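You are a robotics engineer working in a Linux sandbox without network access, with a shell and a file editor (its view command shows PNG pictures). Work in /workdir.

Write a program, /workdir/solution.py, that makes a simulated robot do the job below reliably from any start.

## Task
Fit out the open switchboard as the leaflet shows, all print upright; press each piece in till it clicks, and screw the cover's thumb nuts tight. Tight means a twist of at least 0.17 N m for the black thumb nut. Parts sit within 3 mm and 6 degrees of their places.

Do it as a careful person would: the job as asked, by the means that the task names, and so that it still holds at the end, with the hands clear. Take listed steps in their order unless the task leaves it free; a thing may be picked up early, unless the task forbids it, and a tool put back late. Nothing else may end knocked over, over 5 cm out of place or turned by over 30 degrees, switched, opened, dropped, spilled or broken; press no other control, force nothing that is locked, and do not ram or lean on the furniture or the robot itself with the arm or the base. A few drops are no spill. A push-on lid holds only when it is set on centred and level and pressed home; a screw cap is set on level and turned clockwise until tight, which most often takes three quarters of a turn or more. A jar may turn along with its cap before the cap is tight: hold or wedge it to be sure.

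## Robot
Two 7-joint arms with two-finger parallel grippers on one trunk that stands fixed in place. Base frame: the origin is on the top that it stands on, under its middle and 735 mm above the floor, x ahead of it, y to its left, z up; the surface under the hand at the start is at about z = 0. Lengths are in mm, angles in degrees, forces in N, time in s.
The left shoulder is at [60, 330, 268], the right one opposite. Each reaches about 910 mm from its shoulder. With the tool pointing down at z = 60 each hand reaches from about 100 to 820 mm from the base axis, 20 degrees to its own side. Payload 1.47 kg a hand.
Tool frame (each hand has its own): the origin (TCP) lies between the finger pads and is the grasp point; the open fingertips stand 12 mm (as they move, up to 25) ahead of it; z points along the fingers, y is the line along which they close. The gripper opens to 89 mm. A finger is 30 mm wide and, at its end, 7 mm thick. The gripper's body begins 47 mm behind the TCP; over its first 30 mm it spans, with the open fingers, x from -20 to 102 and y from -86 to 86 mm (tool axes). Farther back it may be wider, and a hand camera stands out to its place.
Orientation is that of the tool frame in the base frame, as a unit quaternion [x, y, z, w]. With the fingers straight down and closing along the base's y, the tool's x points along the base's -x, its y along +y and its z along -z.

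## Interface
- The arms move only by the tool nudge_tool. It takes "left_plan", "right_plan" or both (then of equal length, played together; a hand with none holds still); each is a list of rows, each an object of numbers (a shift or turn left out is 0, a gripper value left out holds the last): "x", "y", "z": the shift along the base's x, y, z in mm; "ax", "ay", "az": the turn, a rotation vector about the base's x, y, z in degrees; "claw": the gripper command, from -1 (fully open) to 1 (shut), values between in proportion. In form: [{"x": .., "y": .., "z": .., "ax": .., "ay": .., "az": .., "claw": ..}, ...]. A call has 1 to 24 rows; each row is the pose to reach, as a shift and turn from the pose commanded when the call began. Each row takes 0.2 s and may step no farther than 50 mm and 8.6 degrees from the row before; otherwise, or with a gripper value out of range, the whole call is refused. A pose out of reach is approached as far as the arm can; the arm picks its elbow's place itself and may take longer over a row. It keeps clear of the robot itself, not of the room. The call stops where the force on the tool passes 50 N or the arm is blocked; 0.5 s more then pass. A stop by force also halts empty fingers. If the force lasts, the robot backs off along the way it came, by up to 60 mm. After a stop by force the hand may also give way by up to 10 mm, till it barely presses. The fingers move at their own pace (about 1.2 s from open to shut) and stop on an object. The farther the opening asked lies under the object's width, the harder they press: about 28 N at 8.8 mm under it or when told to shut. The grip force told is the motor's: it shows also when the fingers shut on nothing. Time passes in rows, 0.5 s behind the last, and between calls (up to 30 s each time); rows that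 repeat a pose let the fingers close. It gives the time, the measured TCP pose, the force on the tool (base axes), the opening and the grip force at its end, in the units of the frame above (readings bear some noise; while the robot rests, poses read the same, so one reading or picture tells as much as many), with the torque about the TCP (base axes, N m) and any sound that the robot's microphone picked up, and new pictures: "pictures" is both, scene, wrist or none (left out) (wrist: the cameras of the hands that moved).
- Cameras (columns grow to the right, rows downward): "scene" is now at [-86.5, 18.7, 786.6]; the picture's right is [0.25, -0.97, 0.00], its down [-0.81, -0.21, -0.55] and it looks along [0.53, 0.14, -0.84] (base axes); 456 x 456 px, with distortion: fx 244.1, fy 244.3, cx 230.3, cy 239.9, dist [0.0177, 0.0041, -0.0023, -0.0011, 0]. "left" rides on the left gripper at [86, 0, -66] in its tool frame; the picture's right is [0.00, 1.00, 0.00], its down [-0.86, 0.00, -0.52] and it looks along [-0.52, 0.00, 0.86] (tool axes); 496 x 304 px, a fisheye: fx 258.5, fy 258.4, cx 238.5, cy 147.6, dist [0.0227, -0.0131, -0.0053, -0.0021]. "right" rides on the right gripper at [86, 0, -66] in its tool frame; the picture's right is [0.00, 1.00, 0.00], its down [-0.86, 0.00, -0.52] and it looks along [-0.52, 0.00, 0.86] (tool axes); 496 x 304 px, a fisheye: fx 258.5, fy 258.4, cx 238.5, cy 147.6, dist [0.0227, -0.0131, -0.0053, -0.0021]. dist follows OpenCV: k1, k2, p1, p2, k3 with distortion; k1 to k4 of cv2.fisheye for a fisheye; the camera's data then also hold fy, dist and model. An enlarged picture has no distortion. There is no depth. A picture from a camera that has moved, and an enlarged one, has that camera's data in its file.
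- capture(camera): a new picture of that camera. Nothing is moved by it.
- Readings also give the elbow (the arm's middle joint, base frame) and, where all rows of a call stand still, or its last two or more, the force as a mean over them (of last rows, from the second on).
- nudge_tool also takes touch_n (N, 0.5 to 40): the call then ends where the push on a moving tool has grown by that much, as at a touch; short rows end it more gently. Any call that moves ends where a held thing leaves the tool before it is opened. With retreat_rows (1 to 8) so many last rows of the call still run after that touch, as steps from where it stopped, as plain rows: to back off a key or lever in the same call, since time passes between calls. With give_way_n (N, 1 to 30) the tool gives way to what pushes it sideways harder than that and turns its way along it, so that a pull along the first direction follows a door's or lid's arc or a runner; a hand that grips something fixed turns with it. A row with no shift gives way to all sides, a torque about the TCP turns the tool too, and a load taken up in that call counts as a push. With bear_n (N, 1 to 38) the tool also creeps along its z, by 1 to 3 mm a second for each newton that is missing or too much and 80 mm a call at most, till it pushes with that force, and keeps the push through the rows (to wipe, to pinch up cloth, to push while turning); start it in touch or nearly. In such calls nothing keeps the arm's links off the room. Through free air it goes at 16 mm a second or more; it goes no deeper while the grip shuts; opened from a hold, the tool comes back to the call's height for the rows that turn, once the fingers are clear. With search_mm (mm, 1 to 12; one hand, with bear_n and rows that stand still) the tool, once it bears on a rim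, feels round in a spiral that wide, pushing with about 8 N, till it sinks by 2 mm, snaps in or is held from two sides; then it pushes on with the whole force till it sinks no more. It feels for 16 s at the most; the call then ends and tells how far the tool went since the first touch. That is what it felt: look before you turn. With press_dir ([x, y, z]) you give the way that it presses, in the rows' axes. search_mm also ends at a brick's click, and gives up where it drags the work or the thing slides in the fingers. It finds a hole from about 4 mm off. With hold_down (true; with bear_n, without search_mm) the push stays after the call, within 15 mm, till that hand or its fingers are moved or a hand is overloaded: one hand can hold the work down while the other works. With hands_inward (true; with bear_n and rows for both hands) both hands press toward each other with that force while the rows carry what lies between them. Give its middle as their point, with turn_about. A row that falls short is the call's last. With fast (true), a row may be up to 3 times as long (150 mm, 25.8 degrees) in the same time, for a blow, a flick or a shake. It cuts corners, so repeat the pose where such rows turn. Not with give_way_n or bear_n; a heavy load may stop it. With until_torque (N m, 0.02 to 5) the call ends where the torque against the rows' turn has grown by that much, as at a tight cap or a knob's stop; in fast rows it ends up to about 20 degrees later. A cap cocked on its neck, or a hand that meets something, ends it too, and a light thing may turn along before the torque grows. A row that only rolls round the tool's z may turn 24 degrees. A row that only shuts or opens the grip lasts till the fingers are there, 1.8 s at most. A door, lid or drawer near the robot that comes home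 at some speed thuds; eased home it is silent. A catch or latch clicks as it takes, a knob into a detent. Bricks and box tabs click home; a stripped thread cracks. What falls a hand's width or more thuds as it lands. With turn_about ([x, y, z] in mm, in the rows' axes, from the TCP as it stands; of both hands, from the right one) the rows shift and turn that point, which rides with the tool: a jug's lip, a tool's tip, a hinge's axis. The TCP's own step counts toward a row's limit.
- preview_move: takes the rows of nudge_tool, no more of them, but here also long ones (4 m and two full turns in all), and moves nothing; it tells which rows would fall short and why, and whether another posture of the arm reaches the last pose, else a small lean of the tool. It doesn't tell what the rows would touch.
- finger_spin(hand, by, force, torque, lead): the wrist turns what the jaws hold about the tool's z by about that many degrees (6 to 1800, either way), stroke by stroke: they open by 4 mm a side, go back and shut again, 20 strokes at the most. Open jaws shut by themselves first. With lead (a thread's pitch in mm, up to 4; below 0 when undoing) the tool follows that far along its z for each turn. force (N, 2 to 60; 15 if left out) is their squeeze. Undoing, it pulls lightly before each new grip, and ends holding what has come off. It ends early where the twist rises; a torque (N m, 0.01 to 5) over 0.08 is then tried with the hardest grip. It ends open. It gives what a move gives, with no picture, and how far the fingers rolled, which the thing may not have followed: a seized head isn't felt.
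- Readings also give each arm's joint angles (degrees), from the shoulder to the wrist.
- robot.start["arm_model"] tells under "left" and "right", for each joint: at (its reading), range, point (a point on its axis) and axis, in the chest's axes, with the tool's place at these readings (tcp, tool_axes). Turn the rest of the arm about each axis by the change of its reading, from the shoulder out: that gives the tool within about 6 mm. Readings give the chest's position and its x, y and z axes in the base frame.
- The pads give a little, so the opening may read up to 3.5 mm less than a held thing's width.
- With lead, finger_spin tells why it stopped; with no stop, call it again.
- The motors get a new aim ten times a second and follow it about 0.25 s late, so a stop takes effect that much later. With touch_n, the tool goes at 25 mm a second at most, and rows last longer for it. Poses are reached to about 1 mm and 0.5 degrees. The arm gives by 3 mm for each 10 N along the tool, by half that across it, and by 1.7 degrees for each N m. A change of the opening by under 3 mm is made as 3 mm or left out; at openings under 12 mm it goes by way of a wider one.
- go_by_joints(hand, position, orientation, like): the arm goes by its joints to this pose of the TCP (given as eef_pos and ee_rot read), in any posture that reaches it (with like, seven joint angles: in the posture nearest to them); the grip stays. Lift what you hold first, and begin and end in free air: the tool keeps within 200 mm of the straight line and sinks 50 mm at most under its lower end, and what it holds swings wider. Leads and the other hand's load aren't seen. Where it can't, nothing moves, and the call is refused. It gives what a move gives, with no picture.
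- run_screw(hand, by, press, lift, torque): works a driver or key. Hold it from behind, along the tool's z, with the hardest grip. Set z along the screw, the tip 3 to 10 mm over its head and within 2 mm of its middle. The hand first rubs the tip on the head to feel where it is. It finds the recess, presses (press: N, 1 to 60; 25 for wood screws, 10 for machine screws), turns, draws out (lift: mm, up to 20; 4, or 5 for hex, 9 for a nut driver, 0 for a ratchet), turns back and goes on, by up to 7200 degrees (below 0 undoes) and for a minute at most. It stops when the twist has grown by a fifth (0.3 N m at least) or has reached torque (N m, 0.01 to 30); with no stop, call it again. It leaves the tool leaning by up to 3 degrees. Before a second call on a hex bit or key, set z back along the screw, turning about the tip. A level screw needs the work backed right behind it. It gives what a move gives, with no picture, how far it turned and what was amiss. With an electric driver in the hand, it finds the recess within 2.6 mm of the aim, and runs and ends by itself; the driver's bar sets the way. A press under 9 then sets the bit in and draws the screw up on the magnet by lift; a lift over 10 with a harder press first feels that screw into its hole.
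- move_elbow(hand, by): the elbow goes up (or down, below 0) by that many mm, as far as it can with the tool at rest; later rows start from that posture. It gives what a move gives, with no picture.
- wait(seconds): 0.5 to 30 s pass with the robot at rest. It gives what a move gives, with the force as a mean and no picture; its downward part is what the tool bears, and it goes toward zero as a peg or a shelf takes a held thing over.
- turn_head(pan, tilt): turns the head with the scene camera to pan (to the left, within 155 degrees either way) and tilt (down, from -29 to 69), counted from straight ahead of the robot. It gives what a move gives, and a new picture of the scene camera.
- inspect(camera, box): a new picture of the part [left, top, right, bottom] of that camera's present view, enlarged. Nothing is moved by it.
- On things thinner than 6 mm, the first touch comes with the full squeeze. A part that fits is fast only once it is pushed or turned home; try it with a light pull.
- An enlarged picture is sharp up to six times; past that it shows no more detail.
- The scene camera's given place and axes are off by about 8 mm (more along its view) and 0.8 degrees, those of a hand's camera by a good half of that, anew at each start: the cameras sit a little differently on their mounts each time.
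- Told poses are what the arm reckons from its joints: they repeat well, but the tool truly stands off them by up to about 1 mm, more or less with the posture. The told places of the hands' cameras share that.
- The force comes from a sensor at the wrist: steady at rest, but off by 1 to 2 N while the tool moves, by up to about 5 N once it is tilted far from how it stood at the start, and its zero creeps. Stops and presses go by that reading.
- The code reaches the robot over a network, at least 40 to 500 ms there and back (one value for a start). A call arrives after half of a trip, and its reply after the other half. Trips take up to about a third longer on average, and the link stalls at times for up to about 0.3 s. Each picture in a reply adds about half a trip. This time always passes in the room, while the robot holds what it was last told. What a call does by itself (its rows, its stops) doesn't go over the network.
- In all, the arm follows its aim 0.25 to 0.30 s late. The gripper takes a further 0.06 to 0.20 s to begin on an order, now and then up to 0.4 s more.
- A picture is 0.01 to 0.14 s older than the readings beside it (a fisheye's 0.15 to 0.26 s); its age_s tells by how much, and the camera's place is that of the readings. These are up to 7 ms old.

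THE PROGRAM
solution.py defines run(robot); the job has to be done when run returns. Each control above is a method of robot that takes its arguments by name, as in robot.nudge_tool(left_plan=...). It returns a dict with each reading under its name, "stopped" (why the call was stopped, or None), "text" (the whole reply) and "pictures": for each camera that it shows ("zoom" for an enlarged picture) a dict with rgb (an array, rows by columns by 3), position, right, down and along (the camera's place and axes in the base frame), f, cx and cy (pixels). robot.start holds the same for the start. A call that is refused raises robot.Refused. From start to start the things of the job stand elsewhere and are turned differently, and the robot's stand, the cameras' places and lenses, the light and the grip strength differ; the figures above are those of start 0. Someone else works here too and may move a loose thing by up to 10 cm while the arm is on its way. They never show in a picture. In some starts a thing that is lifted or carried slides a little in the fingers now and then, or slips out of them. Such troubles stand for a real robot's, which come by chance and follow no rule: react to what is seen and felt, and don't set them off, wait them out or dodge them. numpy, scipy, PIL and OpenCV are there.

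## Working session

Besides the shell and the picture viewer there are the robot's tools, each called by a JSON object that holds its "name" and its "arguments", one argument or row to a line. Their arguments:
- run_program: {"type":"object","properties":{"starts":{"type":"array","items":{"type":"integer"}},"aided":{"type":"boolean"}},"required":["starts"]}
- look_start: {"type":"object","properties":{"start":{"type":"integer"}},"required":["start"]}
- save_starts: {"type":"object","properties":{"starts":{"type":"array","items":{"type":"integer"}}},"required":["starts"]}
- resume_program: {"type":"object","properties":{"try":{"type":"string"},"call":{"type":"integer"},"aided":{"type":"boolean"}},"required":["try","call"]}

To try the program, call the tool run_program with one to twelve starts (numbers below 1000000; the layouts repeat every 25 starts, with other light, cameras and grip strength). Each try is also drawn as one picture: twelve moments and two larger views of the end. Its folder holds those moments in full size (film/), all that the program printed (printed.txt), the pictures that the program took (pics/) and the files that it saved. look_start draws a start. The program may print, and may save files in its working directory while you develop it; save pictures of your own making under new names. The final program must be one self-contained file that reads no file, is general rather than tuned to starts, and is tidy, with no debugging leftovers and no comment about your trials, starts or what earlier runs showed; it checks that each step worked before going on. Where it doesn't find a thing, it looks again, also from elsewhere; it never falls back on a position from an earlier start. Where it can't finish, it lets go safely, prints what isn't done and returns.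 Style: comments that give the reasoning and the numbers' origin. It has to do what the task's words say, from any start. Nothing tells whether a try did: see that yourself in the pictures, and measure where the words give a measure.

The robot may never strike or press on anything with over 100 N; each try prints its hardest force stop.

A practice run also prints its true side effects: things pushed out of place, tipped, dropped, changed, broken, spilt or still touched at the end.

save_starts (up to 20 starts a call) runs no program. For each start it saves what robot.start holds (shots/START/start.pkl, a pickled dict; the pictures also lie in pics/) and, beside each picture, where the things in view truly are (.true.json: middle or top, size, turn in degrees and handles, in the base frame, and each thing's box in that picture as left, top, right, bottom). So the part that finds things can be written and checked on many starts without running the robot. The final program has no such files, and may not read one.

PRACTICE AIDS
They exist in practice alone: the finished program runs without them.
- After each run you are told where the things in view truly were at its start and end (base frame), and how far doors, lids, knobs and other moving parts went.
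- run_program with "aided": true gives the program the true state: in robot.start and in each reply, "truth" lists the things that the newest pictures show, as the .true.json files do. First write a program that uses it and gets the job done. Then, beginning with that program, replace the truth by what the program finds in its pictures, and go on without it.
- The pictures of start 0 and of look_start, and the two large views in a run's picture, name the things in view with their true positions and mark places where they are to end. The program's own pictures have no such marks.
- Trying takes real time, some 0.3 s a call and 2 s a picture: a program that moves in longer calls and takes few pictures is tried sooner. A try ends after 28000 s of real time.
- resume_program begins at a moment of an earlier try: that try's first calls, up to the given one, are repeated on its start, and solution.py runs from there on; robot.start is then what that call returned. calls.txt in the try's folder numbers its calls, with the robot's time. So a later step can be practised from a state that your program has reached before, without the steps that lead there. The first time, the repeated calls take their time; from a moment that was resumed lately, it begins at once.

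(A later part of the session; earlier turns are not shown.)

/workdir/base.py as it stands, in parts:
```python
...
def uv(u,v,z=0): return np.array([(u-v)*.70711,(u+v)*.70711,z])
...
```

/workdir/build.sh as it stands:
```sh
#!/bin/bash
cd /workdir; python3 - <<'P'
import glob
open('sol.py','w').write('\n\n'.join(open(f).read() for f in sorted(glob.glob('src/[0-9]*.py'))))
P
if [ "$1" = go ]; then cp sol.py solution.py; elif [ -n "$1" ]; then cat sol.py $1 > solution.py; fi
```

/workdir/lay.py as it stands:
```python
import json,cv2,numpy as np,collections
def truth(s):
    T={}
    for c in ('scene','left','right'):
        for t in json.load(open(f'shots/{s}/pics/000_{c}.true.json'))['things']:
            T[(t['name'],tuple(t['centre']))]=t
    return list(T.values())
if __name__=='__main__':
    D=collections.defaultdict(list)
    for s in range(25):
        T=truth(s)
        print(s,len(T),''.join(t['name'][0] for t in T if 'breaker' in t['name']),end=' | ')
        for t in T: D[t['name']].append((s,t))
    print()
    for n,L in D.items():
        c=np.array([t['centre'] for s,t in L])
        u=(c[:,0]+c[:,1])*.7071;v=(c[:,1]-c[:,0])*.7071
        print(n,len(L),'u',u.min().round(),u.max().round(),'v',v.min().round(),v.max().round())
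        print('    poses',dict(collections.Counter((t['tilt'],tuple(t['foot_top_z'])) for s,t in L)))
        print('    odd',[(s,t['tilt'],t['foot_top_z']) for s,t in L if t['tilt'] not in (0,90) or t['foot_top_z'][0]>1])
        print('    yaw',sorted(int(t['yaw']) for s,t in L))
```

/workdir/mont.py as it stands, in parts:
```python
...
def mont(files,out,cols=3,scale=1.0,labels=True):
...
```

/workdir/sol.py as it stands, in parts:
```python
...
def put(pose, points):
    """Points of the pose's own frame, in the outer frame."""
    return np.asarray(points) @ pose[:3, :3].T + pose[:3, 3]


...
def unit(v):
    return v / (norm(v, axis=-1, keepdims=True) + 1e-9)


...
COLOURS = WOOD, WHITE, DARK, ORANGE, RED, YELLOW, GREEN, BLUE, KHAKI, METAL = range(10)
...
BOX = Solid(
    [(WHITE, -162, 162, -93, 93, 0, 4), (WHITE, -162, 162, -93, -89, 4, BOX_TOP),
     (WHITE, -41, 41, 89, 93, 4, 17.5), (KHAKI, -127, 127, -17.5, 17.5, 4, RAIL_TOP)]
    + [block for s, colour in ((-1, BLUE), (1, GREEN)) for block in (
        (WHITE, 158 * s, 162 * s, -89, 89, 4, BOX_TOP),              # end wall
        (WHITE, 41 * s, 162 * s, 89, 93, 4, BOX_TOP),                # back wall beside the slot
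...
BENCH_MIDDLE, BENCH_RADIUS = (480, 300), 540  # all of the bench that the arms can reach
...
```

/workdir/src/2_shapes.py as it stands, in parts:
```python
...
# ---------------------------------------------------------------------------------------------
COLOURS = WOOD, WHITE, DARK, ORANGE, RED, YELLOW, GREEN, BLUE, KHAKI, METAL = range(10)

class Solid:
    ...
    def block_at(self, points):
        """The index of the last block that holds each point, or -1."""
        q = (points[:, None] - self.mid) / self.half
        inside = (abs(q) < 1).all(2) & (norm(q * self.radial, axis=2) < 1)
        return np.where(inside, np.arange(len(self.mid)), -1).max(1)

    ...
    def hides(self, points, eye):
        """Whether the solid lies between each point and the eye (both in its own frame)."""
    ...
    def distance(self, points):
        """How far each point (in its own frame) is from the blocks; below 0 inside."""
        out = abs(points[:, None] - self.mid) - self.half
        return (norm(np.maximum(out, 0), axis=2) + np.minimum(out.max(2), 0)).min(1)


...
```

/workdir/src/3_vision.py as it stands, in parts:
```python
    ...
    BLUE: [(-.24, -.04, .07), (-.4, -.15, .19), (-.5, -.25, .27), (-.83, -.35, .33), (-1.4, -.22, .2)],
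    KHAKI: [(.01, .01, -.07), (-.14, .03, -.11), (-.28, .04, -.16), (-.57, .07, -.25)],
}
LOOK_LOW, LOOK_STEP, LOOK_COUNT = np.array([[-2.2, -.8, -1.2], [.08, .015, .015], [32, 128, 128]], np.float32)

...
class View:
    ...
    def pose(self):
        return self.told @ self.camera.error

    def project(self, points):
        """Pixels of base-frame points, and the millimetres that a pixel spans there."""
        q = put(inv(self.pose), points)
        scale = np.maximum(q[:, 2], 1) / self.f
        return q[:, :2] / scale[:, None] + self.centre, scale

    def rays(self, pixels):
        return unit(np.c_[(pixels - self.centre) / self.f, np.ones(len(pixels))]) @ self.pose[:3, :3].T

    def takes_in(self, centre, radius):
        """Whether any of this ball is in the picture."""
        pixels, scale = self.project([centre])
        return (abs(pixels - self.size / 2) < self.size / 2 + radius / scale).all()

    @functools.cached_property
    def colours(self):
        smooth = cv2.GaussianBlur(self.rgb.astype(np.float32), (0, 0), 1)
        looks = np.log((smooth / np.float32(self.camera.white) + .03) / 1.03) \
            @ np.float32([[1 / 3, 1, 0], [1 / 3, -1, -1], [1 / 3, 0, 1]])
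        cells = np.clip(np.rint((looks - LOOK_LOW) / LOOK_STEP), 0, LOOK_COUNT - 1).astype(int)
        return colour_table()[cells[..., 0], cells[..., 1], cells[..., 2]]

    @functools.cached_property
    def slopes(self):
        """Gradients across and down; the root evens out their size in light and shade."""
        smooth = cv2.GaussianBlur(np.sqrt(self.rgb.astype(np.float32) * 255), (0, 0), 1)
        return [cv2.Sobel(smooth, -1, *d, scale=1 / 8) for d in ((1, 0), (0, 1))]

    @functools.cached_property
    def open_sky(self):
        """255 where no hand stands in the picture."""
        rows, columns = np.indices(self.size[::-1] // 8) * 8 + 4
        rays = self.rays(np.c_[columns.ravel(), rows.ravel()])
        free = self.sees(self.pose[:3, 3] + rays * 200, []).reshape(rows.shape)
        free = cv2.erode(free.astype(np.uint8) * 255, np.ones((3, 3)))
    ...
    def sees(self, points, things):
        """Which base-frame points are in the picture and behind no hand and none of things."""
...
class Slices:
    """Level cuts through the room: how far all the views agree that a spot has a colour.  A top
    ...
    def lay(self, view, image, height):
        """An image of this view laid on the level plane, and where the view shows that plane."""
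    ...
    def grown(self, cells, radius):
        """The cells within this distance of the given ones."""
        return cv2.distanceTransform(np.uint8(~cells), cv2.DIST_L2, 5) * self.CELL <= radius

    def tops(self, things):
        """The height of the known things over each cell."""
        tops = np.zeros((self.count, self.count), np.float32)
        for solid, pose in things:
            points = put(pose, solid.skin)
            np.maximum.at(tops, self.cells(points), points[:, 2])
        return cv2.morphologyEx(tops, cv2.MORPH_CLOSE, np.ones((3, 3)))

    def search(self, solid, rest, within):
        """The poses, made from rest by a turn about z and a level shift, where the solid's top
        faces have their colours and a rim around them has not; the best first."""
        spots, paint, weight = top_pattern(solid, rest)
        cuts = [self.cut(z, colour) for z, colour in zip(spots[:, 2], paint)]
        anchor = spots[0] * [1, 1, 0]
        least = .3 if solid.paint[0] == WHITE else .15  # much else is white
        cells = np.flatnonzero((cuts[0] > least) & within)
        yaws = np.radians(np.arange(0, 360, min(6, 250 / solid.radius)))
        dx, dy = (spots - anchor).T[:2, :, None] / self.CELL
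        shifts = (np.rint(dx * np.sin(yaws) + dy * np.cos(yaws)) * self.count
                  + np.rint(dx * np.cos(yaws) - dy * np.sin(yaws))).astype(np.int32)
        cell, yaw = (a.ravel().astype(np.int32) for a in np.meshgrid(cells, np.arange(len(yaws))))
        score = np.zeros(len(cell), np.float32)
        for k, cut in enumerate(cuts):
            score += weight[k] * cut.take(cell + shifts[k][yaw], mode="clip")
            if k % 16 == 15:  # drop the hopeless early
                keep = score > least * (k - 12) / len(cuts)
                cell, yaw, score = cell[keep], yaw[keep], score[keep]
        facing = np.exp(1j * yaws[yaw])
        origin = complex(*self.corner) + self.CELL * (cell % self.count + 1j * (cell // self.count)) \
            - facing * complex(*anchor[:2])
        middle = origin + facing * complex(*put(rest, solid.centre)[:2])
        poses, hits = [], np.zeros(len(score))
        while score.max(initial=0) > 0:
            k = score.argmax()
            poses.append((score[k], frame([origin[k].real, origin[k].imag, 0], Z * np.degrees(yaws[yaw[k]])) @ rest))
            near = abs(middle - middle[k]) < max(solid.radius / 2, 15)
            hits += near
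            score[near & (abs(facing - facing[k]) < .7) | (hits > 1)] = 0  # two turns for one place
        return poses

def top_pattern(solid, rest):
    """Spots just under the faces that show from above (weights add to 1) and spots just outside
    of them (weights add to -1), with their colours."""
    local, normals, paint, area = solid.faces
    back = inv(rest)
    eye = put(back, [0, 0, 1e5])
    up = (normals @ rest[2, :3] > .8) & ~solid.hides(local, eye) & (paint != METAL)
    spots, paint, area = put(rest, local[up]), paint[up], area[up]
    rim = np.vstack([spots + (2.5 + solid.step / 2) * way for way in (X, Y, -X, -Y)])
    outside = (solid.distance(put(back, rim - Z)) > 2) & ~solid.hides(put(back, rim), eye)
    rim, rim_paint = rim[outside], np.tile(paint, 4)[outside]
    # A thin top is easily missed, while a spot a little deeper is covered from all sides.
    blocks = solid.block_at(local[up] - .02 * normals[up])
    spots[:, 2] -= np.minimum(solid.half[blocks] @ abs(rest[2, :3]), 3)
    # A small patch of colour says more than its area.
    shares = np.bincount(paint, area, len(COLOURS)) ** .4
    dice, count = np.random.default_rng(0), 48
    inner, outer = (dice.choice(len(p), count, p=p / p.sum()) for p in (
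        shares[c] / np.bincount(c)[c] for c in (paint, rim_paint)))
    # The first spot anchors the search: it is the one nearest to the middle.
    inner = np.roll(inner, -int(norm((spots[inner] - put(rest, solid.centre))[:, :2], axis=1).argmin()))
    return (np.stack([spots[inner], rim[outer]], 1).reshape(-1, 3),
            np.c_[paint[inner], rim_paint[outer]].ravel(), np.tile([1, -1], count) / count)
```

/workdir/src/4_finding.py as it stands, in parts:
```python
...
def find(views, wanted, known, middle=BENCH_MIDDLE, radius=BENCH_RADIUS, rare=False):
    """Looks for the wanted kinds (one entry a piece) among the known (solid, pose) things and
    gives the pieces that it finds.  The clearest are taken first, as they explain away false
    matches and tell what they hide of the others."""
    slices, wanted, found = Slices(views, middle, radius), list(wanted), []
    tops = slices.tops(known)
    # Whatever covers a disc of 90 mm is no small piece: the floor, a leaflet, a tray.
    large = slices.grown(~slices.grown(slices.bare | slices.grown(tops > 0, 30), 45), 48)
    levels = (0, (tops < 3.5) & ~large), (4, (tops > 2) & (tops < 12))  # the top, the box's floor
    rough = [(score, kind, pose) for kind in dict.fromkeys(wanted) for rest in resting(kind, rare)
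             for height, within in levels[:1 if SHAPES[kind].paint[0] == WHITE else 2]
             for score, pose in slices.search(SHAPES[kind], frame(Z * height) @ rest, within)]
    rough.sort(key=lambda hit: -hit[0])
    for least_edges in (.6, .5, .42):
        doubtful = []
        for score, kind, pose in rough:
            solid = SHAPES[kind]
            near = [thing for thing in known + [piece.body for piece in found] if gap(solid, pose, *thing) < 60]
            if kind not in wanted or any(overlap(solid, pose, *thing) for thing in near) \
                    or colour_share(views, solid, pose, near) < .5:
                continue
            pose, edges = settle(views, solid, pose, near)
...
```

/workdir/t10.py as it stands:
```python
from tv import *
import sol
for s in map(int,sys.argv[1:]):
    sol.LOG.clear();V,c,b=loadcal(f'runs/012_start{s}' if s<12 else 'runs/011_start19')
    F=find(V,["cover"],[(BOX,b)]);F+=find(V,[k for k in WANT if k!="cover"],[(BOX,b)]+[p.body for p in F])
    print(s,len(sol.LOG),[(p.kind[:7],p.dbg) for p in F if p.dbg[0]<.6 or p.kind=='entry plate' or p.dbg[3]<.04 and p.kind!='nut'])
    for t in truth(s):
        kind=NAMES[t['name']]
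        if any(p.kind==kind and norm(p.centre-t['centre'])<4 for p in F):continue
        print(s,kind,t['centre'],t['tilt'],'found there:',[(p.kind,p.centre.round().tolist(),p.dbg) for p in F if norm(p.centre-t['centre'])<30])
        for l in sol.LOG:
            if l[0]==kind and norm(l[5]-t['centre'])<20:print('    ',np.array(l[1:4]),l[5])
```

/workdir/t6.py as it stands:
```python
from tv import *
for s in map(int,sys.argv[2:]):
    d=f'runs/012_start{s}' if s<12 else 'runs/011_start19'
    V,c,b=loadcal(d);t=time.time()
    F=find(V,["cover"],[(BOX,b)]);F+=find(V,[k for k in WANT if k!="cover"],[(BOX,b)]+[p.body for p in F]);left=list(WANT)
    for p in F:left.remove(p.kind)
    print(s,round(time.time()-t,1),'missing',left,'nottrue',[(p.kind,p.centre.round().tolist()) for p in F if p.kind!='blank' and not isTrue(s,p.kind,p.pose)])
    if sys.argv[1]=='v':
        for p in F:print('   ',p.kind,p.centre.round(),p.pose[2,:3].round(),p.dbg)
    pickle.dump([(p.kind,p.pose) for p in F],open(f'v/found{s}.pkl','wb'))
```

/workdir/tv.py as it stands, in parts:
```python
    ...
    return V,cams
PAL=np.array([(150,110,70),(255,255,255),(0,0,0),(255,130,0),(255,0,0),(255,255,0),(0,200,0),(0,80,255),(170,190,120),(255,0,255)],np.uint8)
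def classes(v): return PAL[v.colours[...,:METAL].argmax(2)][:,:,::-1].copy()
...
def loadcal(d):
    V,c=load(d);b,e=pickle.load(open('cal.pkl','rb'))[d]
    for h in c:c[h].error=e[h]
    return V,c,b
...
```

View /workdir/v/a.png

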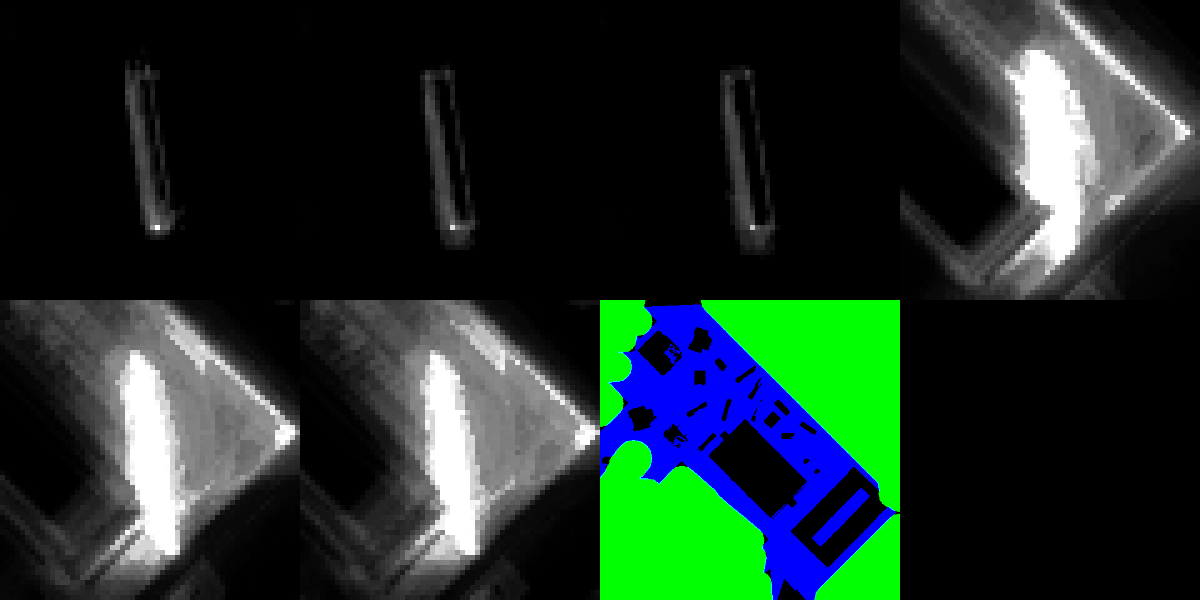

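```bash
cd /workdir && python3 - <<'P'
s=open('src/3_vision.py').read()
s=s.replace('''    @functools.cached_property
    def open_sky(self):''','''    @functools.cached_property
    def lines(self):
        """How clear an edge there is (0 to 255) along each of six level directions."""
        middle = self.pose[:3, 3] + 300 * self.pose[:3, 2]
        ways = [[np.cos(a), np.sin(a), 0] for a in np.arange(6) * np.pi / 6]
        (gx, gy), lines = self.slopes, []
        for tx, ty in np.float32(unit(self.project(middle + ways)[0] - self.centre)):
            strength = norm(gy * tx - gx * ty, axis=2) - 2 * norm(gx * tx + gy * ty, axis=2)
            lines.append(cv2.dilate(np.uint8(np.clip(strength - 1, 0, 2.5) * 102), np.ones((3, 3))))
        return lines

    @functools.cached_property
    def open_sky(self):''')
s=s.replace('''    @functools.cached_property
    def bare(self):''','''    def line_cuts(self, height):
        key = 3 * round(height / 3), "lines"
        if key not in self.cuts:
            self.cuts[key] = np.zeros((6, self.count, self.count), np.float32)
            for k, cut in enumerate(self.cuts[key]):
                clear, seen = map(np.array, zip(*(self.lay(view, view.lines[k], key[0]) for view in self.views)))
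                cut += clear.sum(0, np.float32) / np.maximum(seen.sum(0, np.uint8), 1) / 255
        return self.cuts[key]

    @functools.cached_property
    def bare(self):''')
a=s.index("    def search(self");b=s.index("        facing = np.exp(1j * yaws[yaw])")
s=s[:a]+'''    def search(self, solid, rest, within):
        """Scores and poses, made from rest by a turn about z and a level shift, where the solid's
        top faces have their colours and edges, and a rim around them has other colours."""
        pattern = top_pattern(solid, rest)
        anchor, _, colour, _ = pattern[0]
        yaws = np.radians(np.arange(0, 360, min(6, 250 / solid.radius)))
        cells = np.flatnonzero((self.cut(anchor[2], colour) > (.5 if colour == WHITE else .1)) & within)
        cell, yaw = (a.ravel().astype(np.int32) for a in np.meshgrid(cells, np.arange(len(yaws))))
        score = np.zeros(len(cell), np.float32)
        for k, (spot, sign, colour, way) in enumerate(pattern):
            shift = complex(*(spot - anchor)[:2]) * np.exp(1j * yaws) / self.CELL
            shift = np.rint(shift.imag) * self.count + np.rint(shift.real)
            if colour is None:
                cut = self.line_cuts(spot[2])
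                shift += np.rint((way + yaws) * 6 / np.pi) % 6 * self.count ** 2
            else:
                cut = self.cut(spot[2], colour)
            score += sign * cut.take(cell + shift.astype(np.int32)[yaw], mode="clip")
            if k % 18 == 17:  # drop the hopeless early; a perfect match scores 2 for each 3 spots
                keep = score > .2 * (k - 8)
                cell, yaw, score = cell[keep], yaw[keep], score[keep]
        score *= 1.5 / len(pattern)
'''+s[b:]
a=s.index("def top_pattern")
s=s[:a]+'''def top_pattern(solid, rest, count=48):
    """What shows of a resting solid from above, as (spot, sign, colour, direction), by turns: a
    spot just under a top face, one just outside of it, and one on an edge."""
    local, normals, paint, area = solid.faces
    back = inv(rest)
    eye = put(back, [0, 0, 1e5])
    up = (normals @ rest[2, :3] > .8) & ~solid.hides(local, eye) & (paint != METAL)
    spots, paint, area = put(rest, local[up]), paint[up], area[up]
    rim = np.vstack([spots + (2.5 + solid.step / 2) * way for way in (X, Y, -X, -Y)])
    outside = (solid.distance(put(back, rim - Z)) > 2) & ~solid.hides(put(back, rim), eye)
    rim, rim_paint = rim[outside], np.tile(paint, 4)[outside]
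    # A thin top is easily missed, while a spot a little deeper is covered from all sides.
    blocks = solid.block_at(local[up] - .02 * normals[up])
    spots[:, 2] -= np.minimum(solid.half[blocks] @ abs(rest[2, :3]), 3)
    local, n, m, _ = solid.edges
    along = np.cross(n, m) @ rest[:3, :3].T
    level = (abs(along[:, 2]) < .1) & (np.maximum(n @ rest[2, :3], m @ rest[2, :3]) > .8) & ~solid.hides(local, eye)
    edges, ways = put(rest, local[level]), np.arctan2(along[level, 1], along[level, 0])
    # A small patch of colour says more than its area.
    shares = np.bincount(paint, area, len(COLOURS)) ** .4
    dice = np.random.default_rng(0)
    inner, outer = (dice.choice(len(p), count, p=p / p.sum()) for p in (
        shares[c] / np.bincount(c)[c] for c in (paint, rim_paint)))
    # The first spot anchors the search: it is the one nearest to the middle.
    inner = np.roll(inner, -int(norm((spots[inner] - put(rest, solid.centre))[:, :2], axis=1).argmin()))
    return [entry for i, o, e in zip(inner, outer, dice.choice(len(edges), count)) for entry in (
        (spots[i], 1, paint[i], None), (rim[o], -1, rim_paint[o], None), (edges[e], 1, None, ways[e]))]
'''
open('src/3_vision.py','w').write(s)
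s=open('src/4_finding.py').read()
s=s.replace('''    large = slices.grown(~slices.grown(slices.bare | slices.grown(tops > 0, 30), 45), 48)''','''    open_top = slices.grown(~slices.grown(~slices.bare, 8), 8)  # no chinks
    large = slices.grown(~slices.grown(open_top | slices.grown(tops > 0, 30), 45), 48)''')
open('src/4_finding.py','w').write(s)
P
./build.sh; (python3 t6.py q 0 1 2 3 4 5 > v/o1.txt & python3 t6.py q 6 7 8 9 10 11 19 > v/o2.txt; wait; cat v/o1.txt v/o2.txt); python3 t6.py v 7
```

```text
0 22.2 missing [] nottrue [('nut', [546.0, 66.0, 8.0])]
1 25.2 missing [] nottrue [('nut', [697.0, 439.0, 8.0])]
2 18.0 missing [] nottrue [('nut', [665.0, 308.0, 8.0])]
3 19.5 missing [] nottrue [('nut', [665.0, 476.0, 8.0])]
4 28.8 missing [] nottrue [('nut', [609.0, 267.0, 9.0])]
5 19.9 missing [] nottrue [('nut', [335.0, 352.0, 8.0])]
6 23.0 missing [] nottrue [('nut', [677.0, 357.0, 8.0])]
7 26.2 missing [] nottrue [('nut', [717.0, 375.0, 8.0]), ('entry plate', [206.0, 5.0, 18.0])]
8 18.3 missing [] nottrue [('nut', [714.0, 365.0, 8.0])]
9 19.2 missing [] nottrue [('nut', [708.0, 243.0, 9.0])]
10 24.8 missing [] nottrue [('nut', [320.0, 394.0, 8.0])]
11 24.3 missing [] nottrue [('nut', [663.0, 187.0, 8.0])]
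19 13.7 missing [] nottrue [('nut', [658.0, 322.0, 8.0])]
7 19.8 missing [] nottrue [('nut', [717.0, 375.0, 8.0]), ('entry plate', [206.0, 5.0, 18.0])]
    cover [806. 541.  11.] [-0. -0.  1.] (0.6, 0.78, 0.7, 0.36)
    cartridge [299.  39.   7.] [-1. -0. -0.] (0.6, 0.91, 0.81, 0.0)
    blue bar [686. 225.   6.] [ 0.  1. -0.] (0.6, 0.89, 0.69, 0.09)
    cartridge [558. 190.   7.] [-1.  0.  0.] (0.6, 0.86, 0.84, 0.04)
    nut [717. 375.   8.] [-0. -0.  1.] (0.6, 0.84, 0.71, 0.0)
    nut [679. 338.   8.] [-0.  0.  1.] (0.6, 0.84, 0.73, 0.0)
    blank [375.  -9.   9.] [ 1. -0.  0.] (0.6, 0.83, 0.79, 0.05)
    leakage switch [310. -89.  18.] [ 1. -0. -0.] (0.6, 0.82, 0.77, 0.21)
    blank [614. 248.   9.] [1. 0. 0.] (0.6, 0.81, 0.71, 0.07)
    green bar [595. 147.   5.] [-0.  1.  0.] (0.6, 0.81, 0.77, 0.12)
    green breaker [463.  28.  37.] [-0. -0.  1.] (0.6, 0.8, 0.77, 0.38)
    blue breaker [499.  80.  37.] [-0.  0.  1.] (0.6, 0.78, 0.74, 0.36)
    green breaker [289. 153.  37.] [-0. -0.  1.] (0.6, 0.75, 0.74, 0.75)
    yellow breaker [506. 158.  37.] [-0.  0.  1.] (0.6, 0.72, 0.75, 1.16)
    blue breaker [395. 155.  37.] [-0. -0.  1.] (0.6, 0.71, 0.77, 0.81)
    main switch [103. 179.  18.] [ 1.  0. -0.] (0.6, 0.69, 0.72, 0.83)
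    yellow breaker [325. 271.  37.] [-0. -0.  1.] (0.6, 0.67, 0.74, 1.37)
    entry plate [206.   5.  18.] [0. 0. 1.] (0.6, 0.53, 0.61, 1.0)
    surge base [217. 245.  18.] [ 1.  0. -0.] (0.5, 0.58, 0.58, 0.01)
```

```bash
cd /workdir && cat > t11.py <<'P'
from tv import *
from base import uv
ims=[]
for s in (0,1,3,7,8,10,11):
    V,c,b=loadcal(f'runs/012_start{s}');v=V[10]
    P=np.array([uv(u,w,3) for u in range(45,130,3) for w in range(-180,-115,3)]);P=P[v.sees(P,[])]
    x,y=np.rint(v.project(P)[0]).astype(int).T
    l=np.log((cv2.GaussianBlur(v.rgb,(0,0),1)[y,x]/v.camera.white+.03)/1.03);F=np.c_[l.mean(1),l[:,0]-l[:,1],l[:,2]-l[:,1]]
    print(s,np.percentile(F,[10,50,90],axis=0).T.round(2).tolist(),(v.colours[y,x]>200).mean(0)[:3])
    ims+=[v.rgb[:300,:400,::-1].copy(),classes(v)[:300,:400]]
mont.mont(ims,'v/a.png',6,.6)
P
python3 t11.py
```

```text
0 [[-0.88, -0.82, -0.79], [0.12, 0.16, 0.21], [-0.08, -0.05, -0.03]] [0.05 0.62 0.52]
1 [[-1.2, -1.02, -0.9], [0.16, 0.21, 0.26], [-0.11, -0.08, -0.05]] [0.34 0.02 0.72]
3 [[-0.96, -0.88, -0.84], [0.12, 0.17, 0.22], [-0.08, -0.05, -0.02]] [0.07 0.33 0.69]
7 [[-1.04, -0.88, -0.84], [0.13, 0.17, 0.23], [-0.09, -0.05, -0.03]] [0.13 0.37 0.62]
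8 [[-1.04, -0.9, -0.86], [0.16, 0.2, 0.26], [-0.11, -0.08, -0.05]] [0.38 0.14 0.57]
10 [[-1.05, -0.93, -0.89], [0.16, 0.2, 0.25], [-0.11, -0.07, -0.04]] [0.34 0.01 0.69]
11 [[-0.83, -0.75, -0.71], [0.12, 0.16, 0.21], [-0.07, -0.05, -0.03]] [0.03 0.86 0.26]
```

View /workdir/v/a.png

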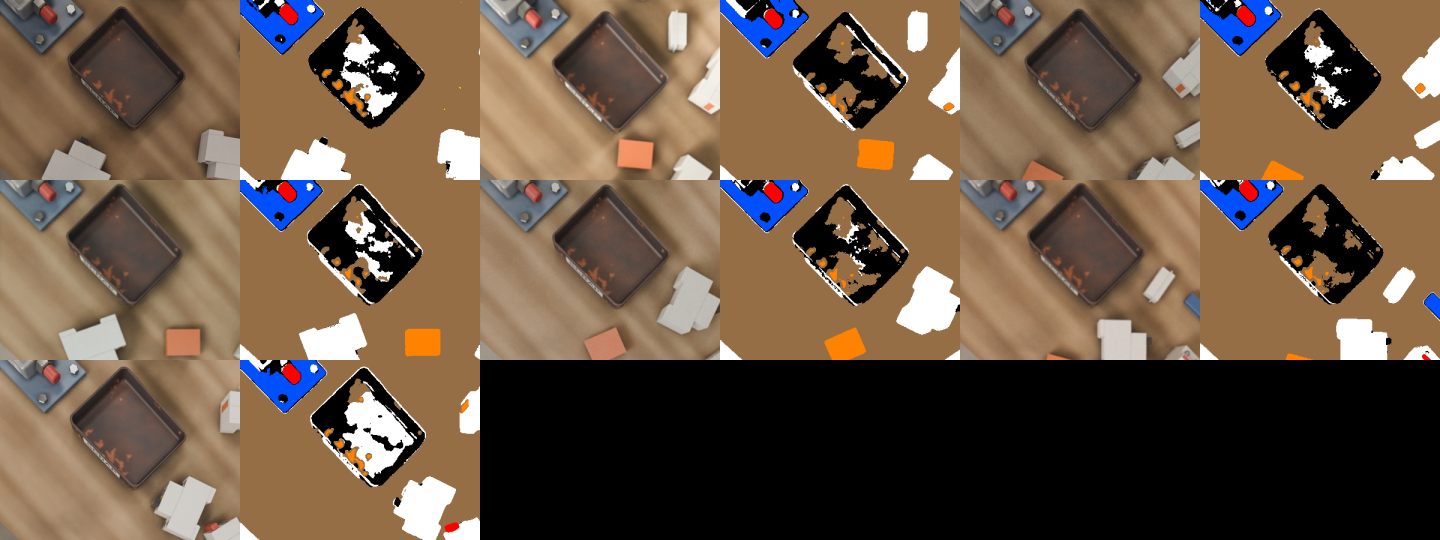

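```bash
cd /workdir && python3 - <<'P'
s=open('src/2_shapes.py').read()
s=s.replace("KHAKI, METAL = range(10)","KHAKI, RUST, METAL = range(11)")
open('src/2_shapes.py','w').write(s)
s=open('src/3_vision.py').read()
s=s.replace("(-.57, .07, -.25)],\n","(-.57, .07, -.25)],\n    RUST: [(-.75, .16, -.05), (-1, .22, -.08), (-1.3, .28, -.13)],  # the scrap tray\n")
open('src/3_vision.py','w').write(s)
s=open('src/4_finding.py').read()
s=s.replace("for least_edges in (.6, .5, .42):","for least_edges in (.65, .55, .45):")
open('src/4_finding.py','w').write(s)
P
sed -i 's/(170,190,120),(255,0,255)/(170,190,120),(120,0,60),(255,0,255)/' tv.py
./build.sh; (python3 t6.py q 0 1 2 3 4 5 > v/o1.txt & python3 t6.py q 6 7 8 9 10 11 19 > v/o2.txt; wait; cat v/o1.txt v/o2.txt)
```

```text
0 22.9 missing [] nottrue [('nut', [546.0, 66.0, 8.0])]
1 29.1 missing [] nottrue [('nut', [697.0, 439.0, 8.0])]
2 23.0 missing [] nottrue [('nut', [665.0, 308.0, 8.0])]
3 24.9 missing [] nottrue [('nut', [665.0, 476.0, 8.0])]
4 25.0 missing [] nottrue [('nut', [609.0, 267.0, 9.0])]
5 29.6 missing [] nottrue [('nut', [335.0, 352.0, 8.0])]
6 20.4 missing [] nottrue [('nut', [677.0, 357.0, 8.0])]
7 23.4 missing [] nottrue [('nut', [717.0, 375.0, 8.0])]
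8 31.0 missing [] nottrue [('nut', [714.0, 365.0, 8.0])]
9 22.1 missing [] nottrue [('nut', [708.0, 243.0, 9.0])]
10 27.7 missing [] nottrue [('nut', [320.0, 394.0, 8.0]), ('entry plate', [215.0, -5.0, 15.0])]
11 33.3 missing [] nottrue [('nut', [663.0, 187.0, 8.0])]
19 12.6 missing [] nottrue [('nut', [658.0, 322.0, 8.0])]
```

View /workdir/v/leaf0.png

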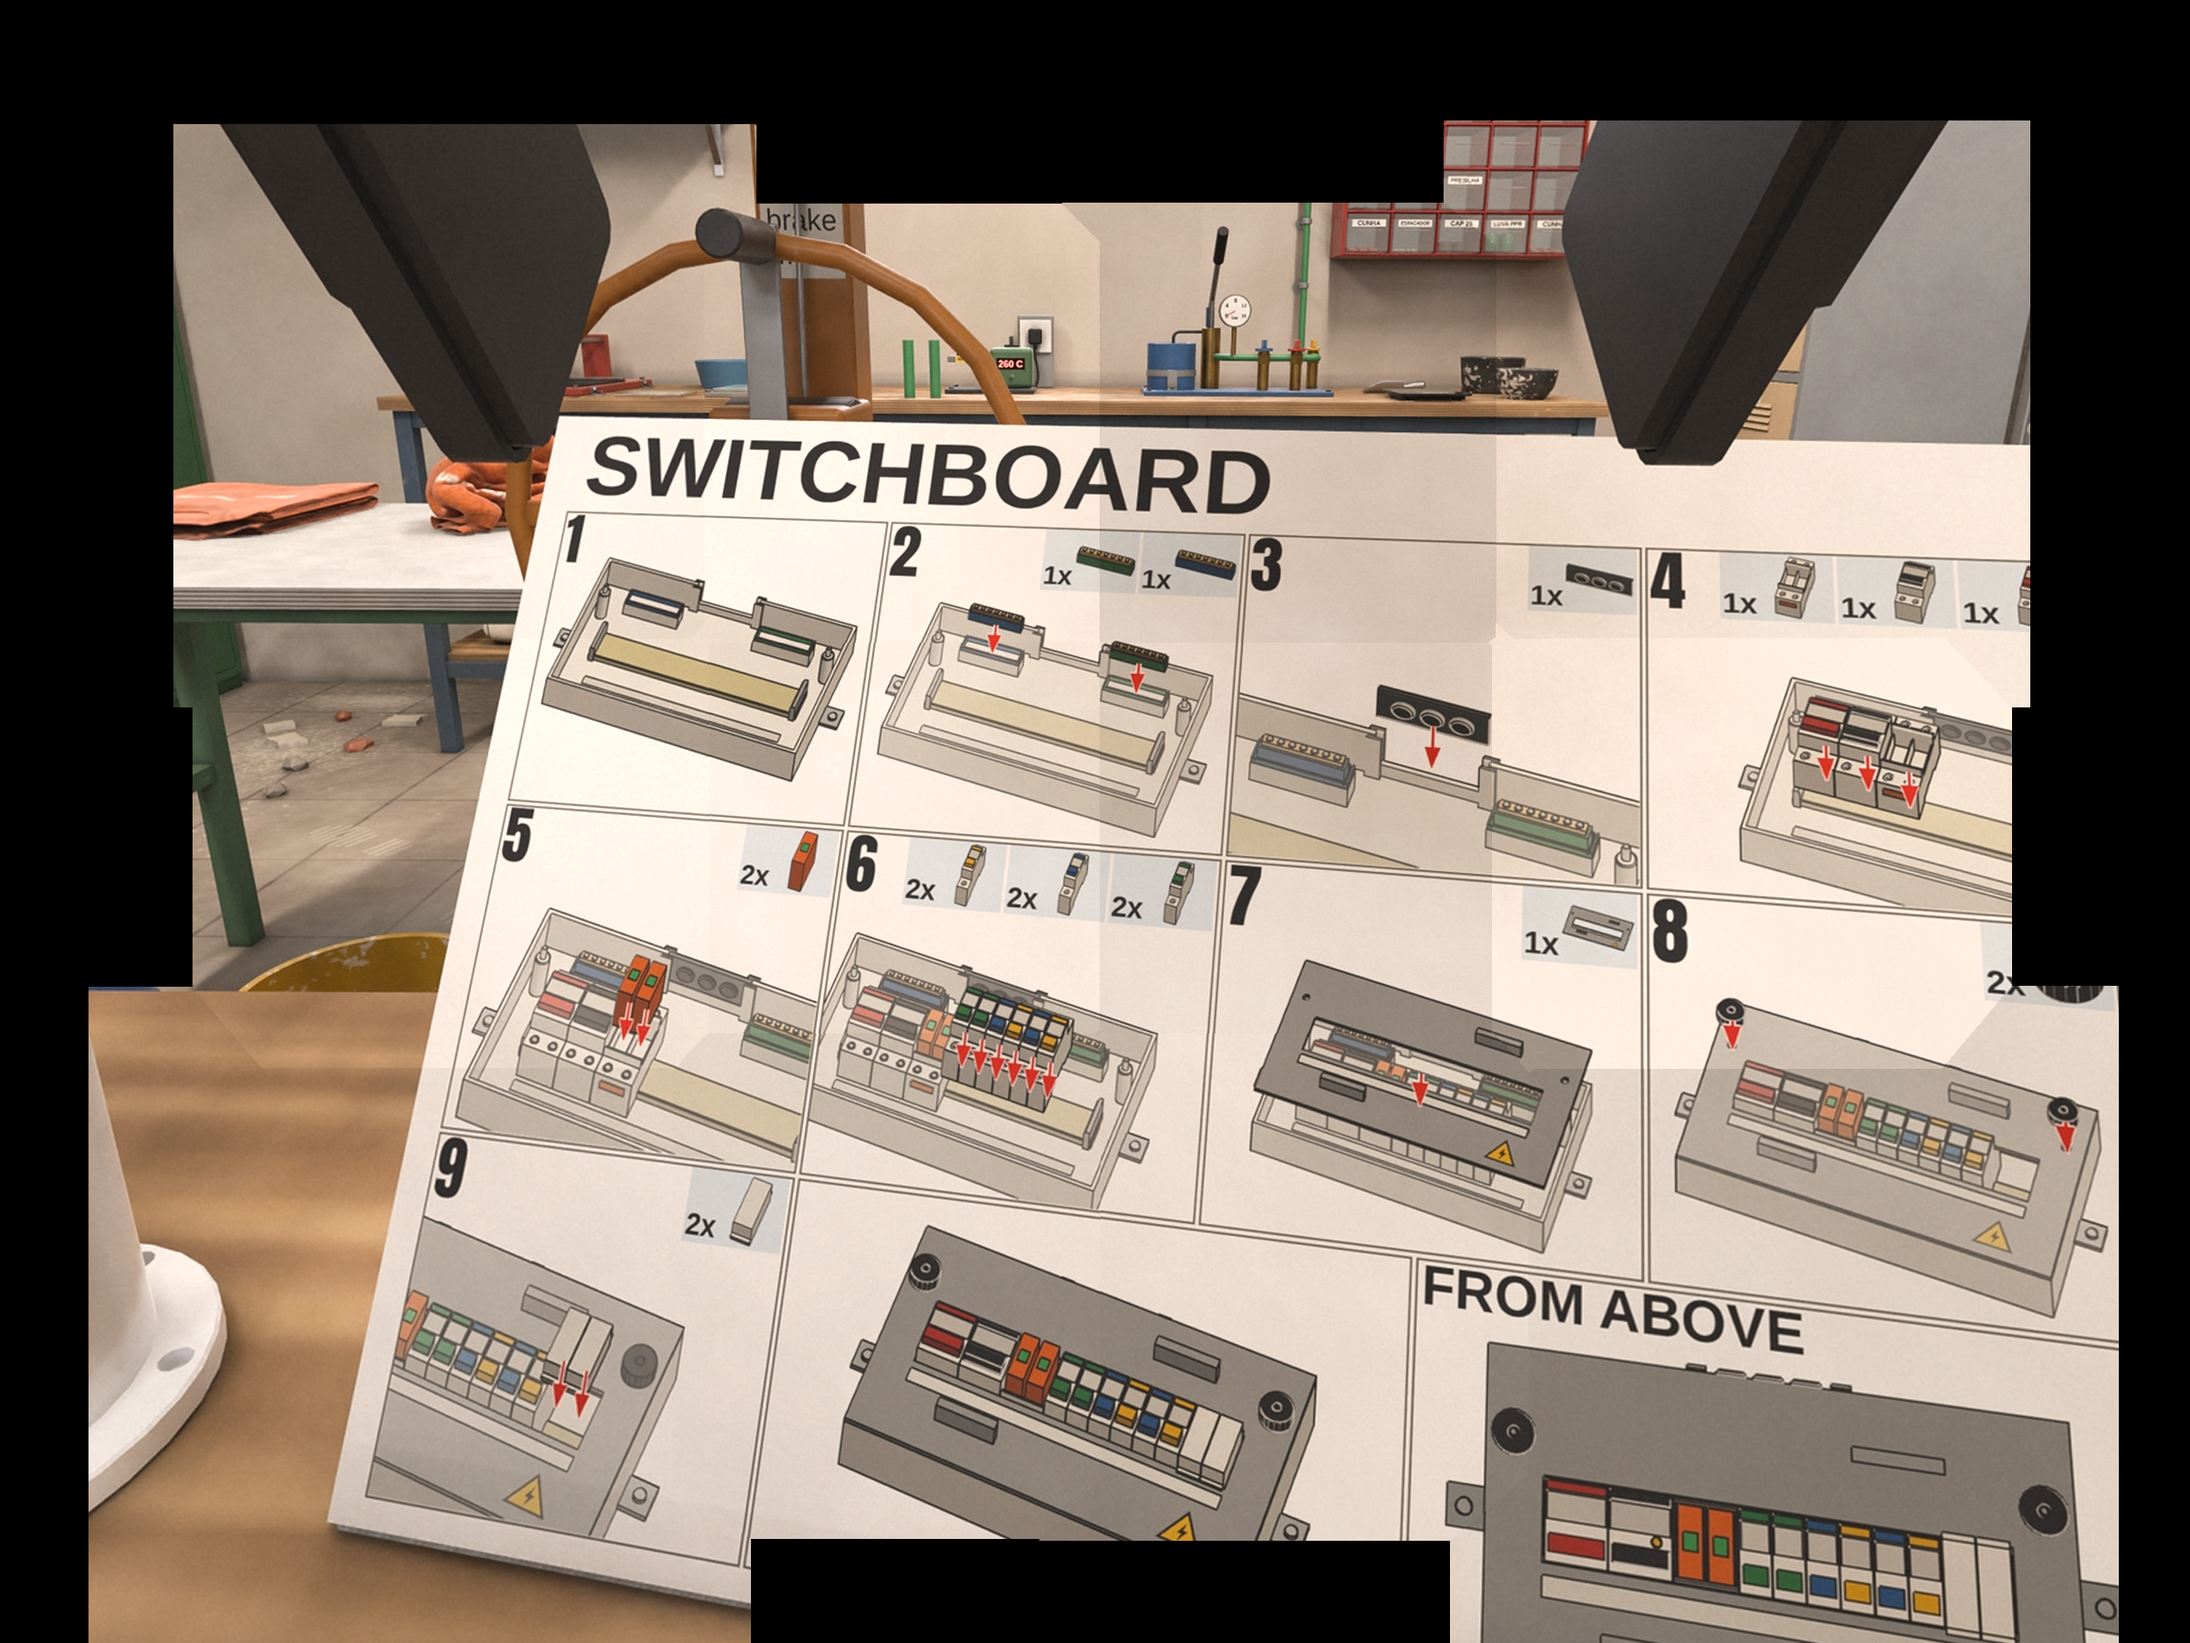

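```bash
cd /workdir && cat > t11.py <<'P'
from tv import *
ims=[]
for s in (10,7,0):
    V,c,b=loadcal(f'runs/012_start{s}')
    S=Slices(V,BENCH_MIDDLE,BENCH_RADIUS);o=S.grown(~S.grown(~S.bare,8),8);large=S.grown(~S.grown(o|S.grown(S.tops([(BOX,b)])>0,30),45),48)
    ims.append(np.uint8(np.dstack([S.bare,large,S.cut(0,RUST)])*255)[::-1].copy())
mont.mont(ims,'v/a.png',3,1)
P
python3 t11.py; python3 t10.py 10
```

```text
10 239 [('cartrid', (0.65, 0.92, 0.87, 0.0)), ('cartrid', (0.65, 0.91, 0.85, 0.03)), ('blank', (0.55, 0.62, 0.62, 0.08)), ('blue ba', (0.55, 0.6, 0.61, 0.07)), ('entry p', (0.55, 0.59, 0.6, 1.0)), ('surge b', (0.55, 0.58, 0.58, 0.02))]
10 entry plate [792.0, 289.0, 17.0] 0 found there: []
```

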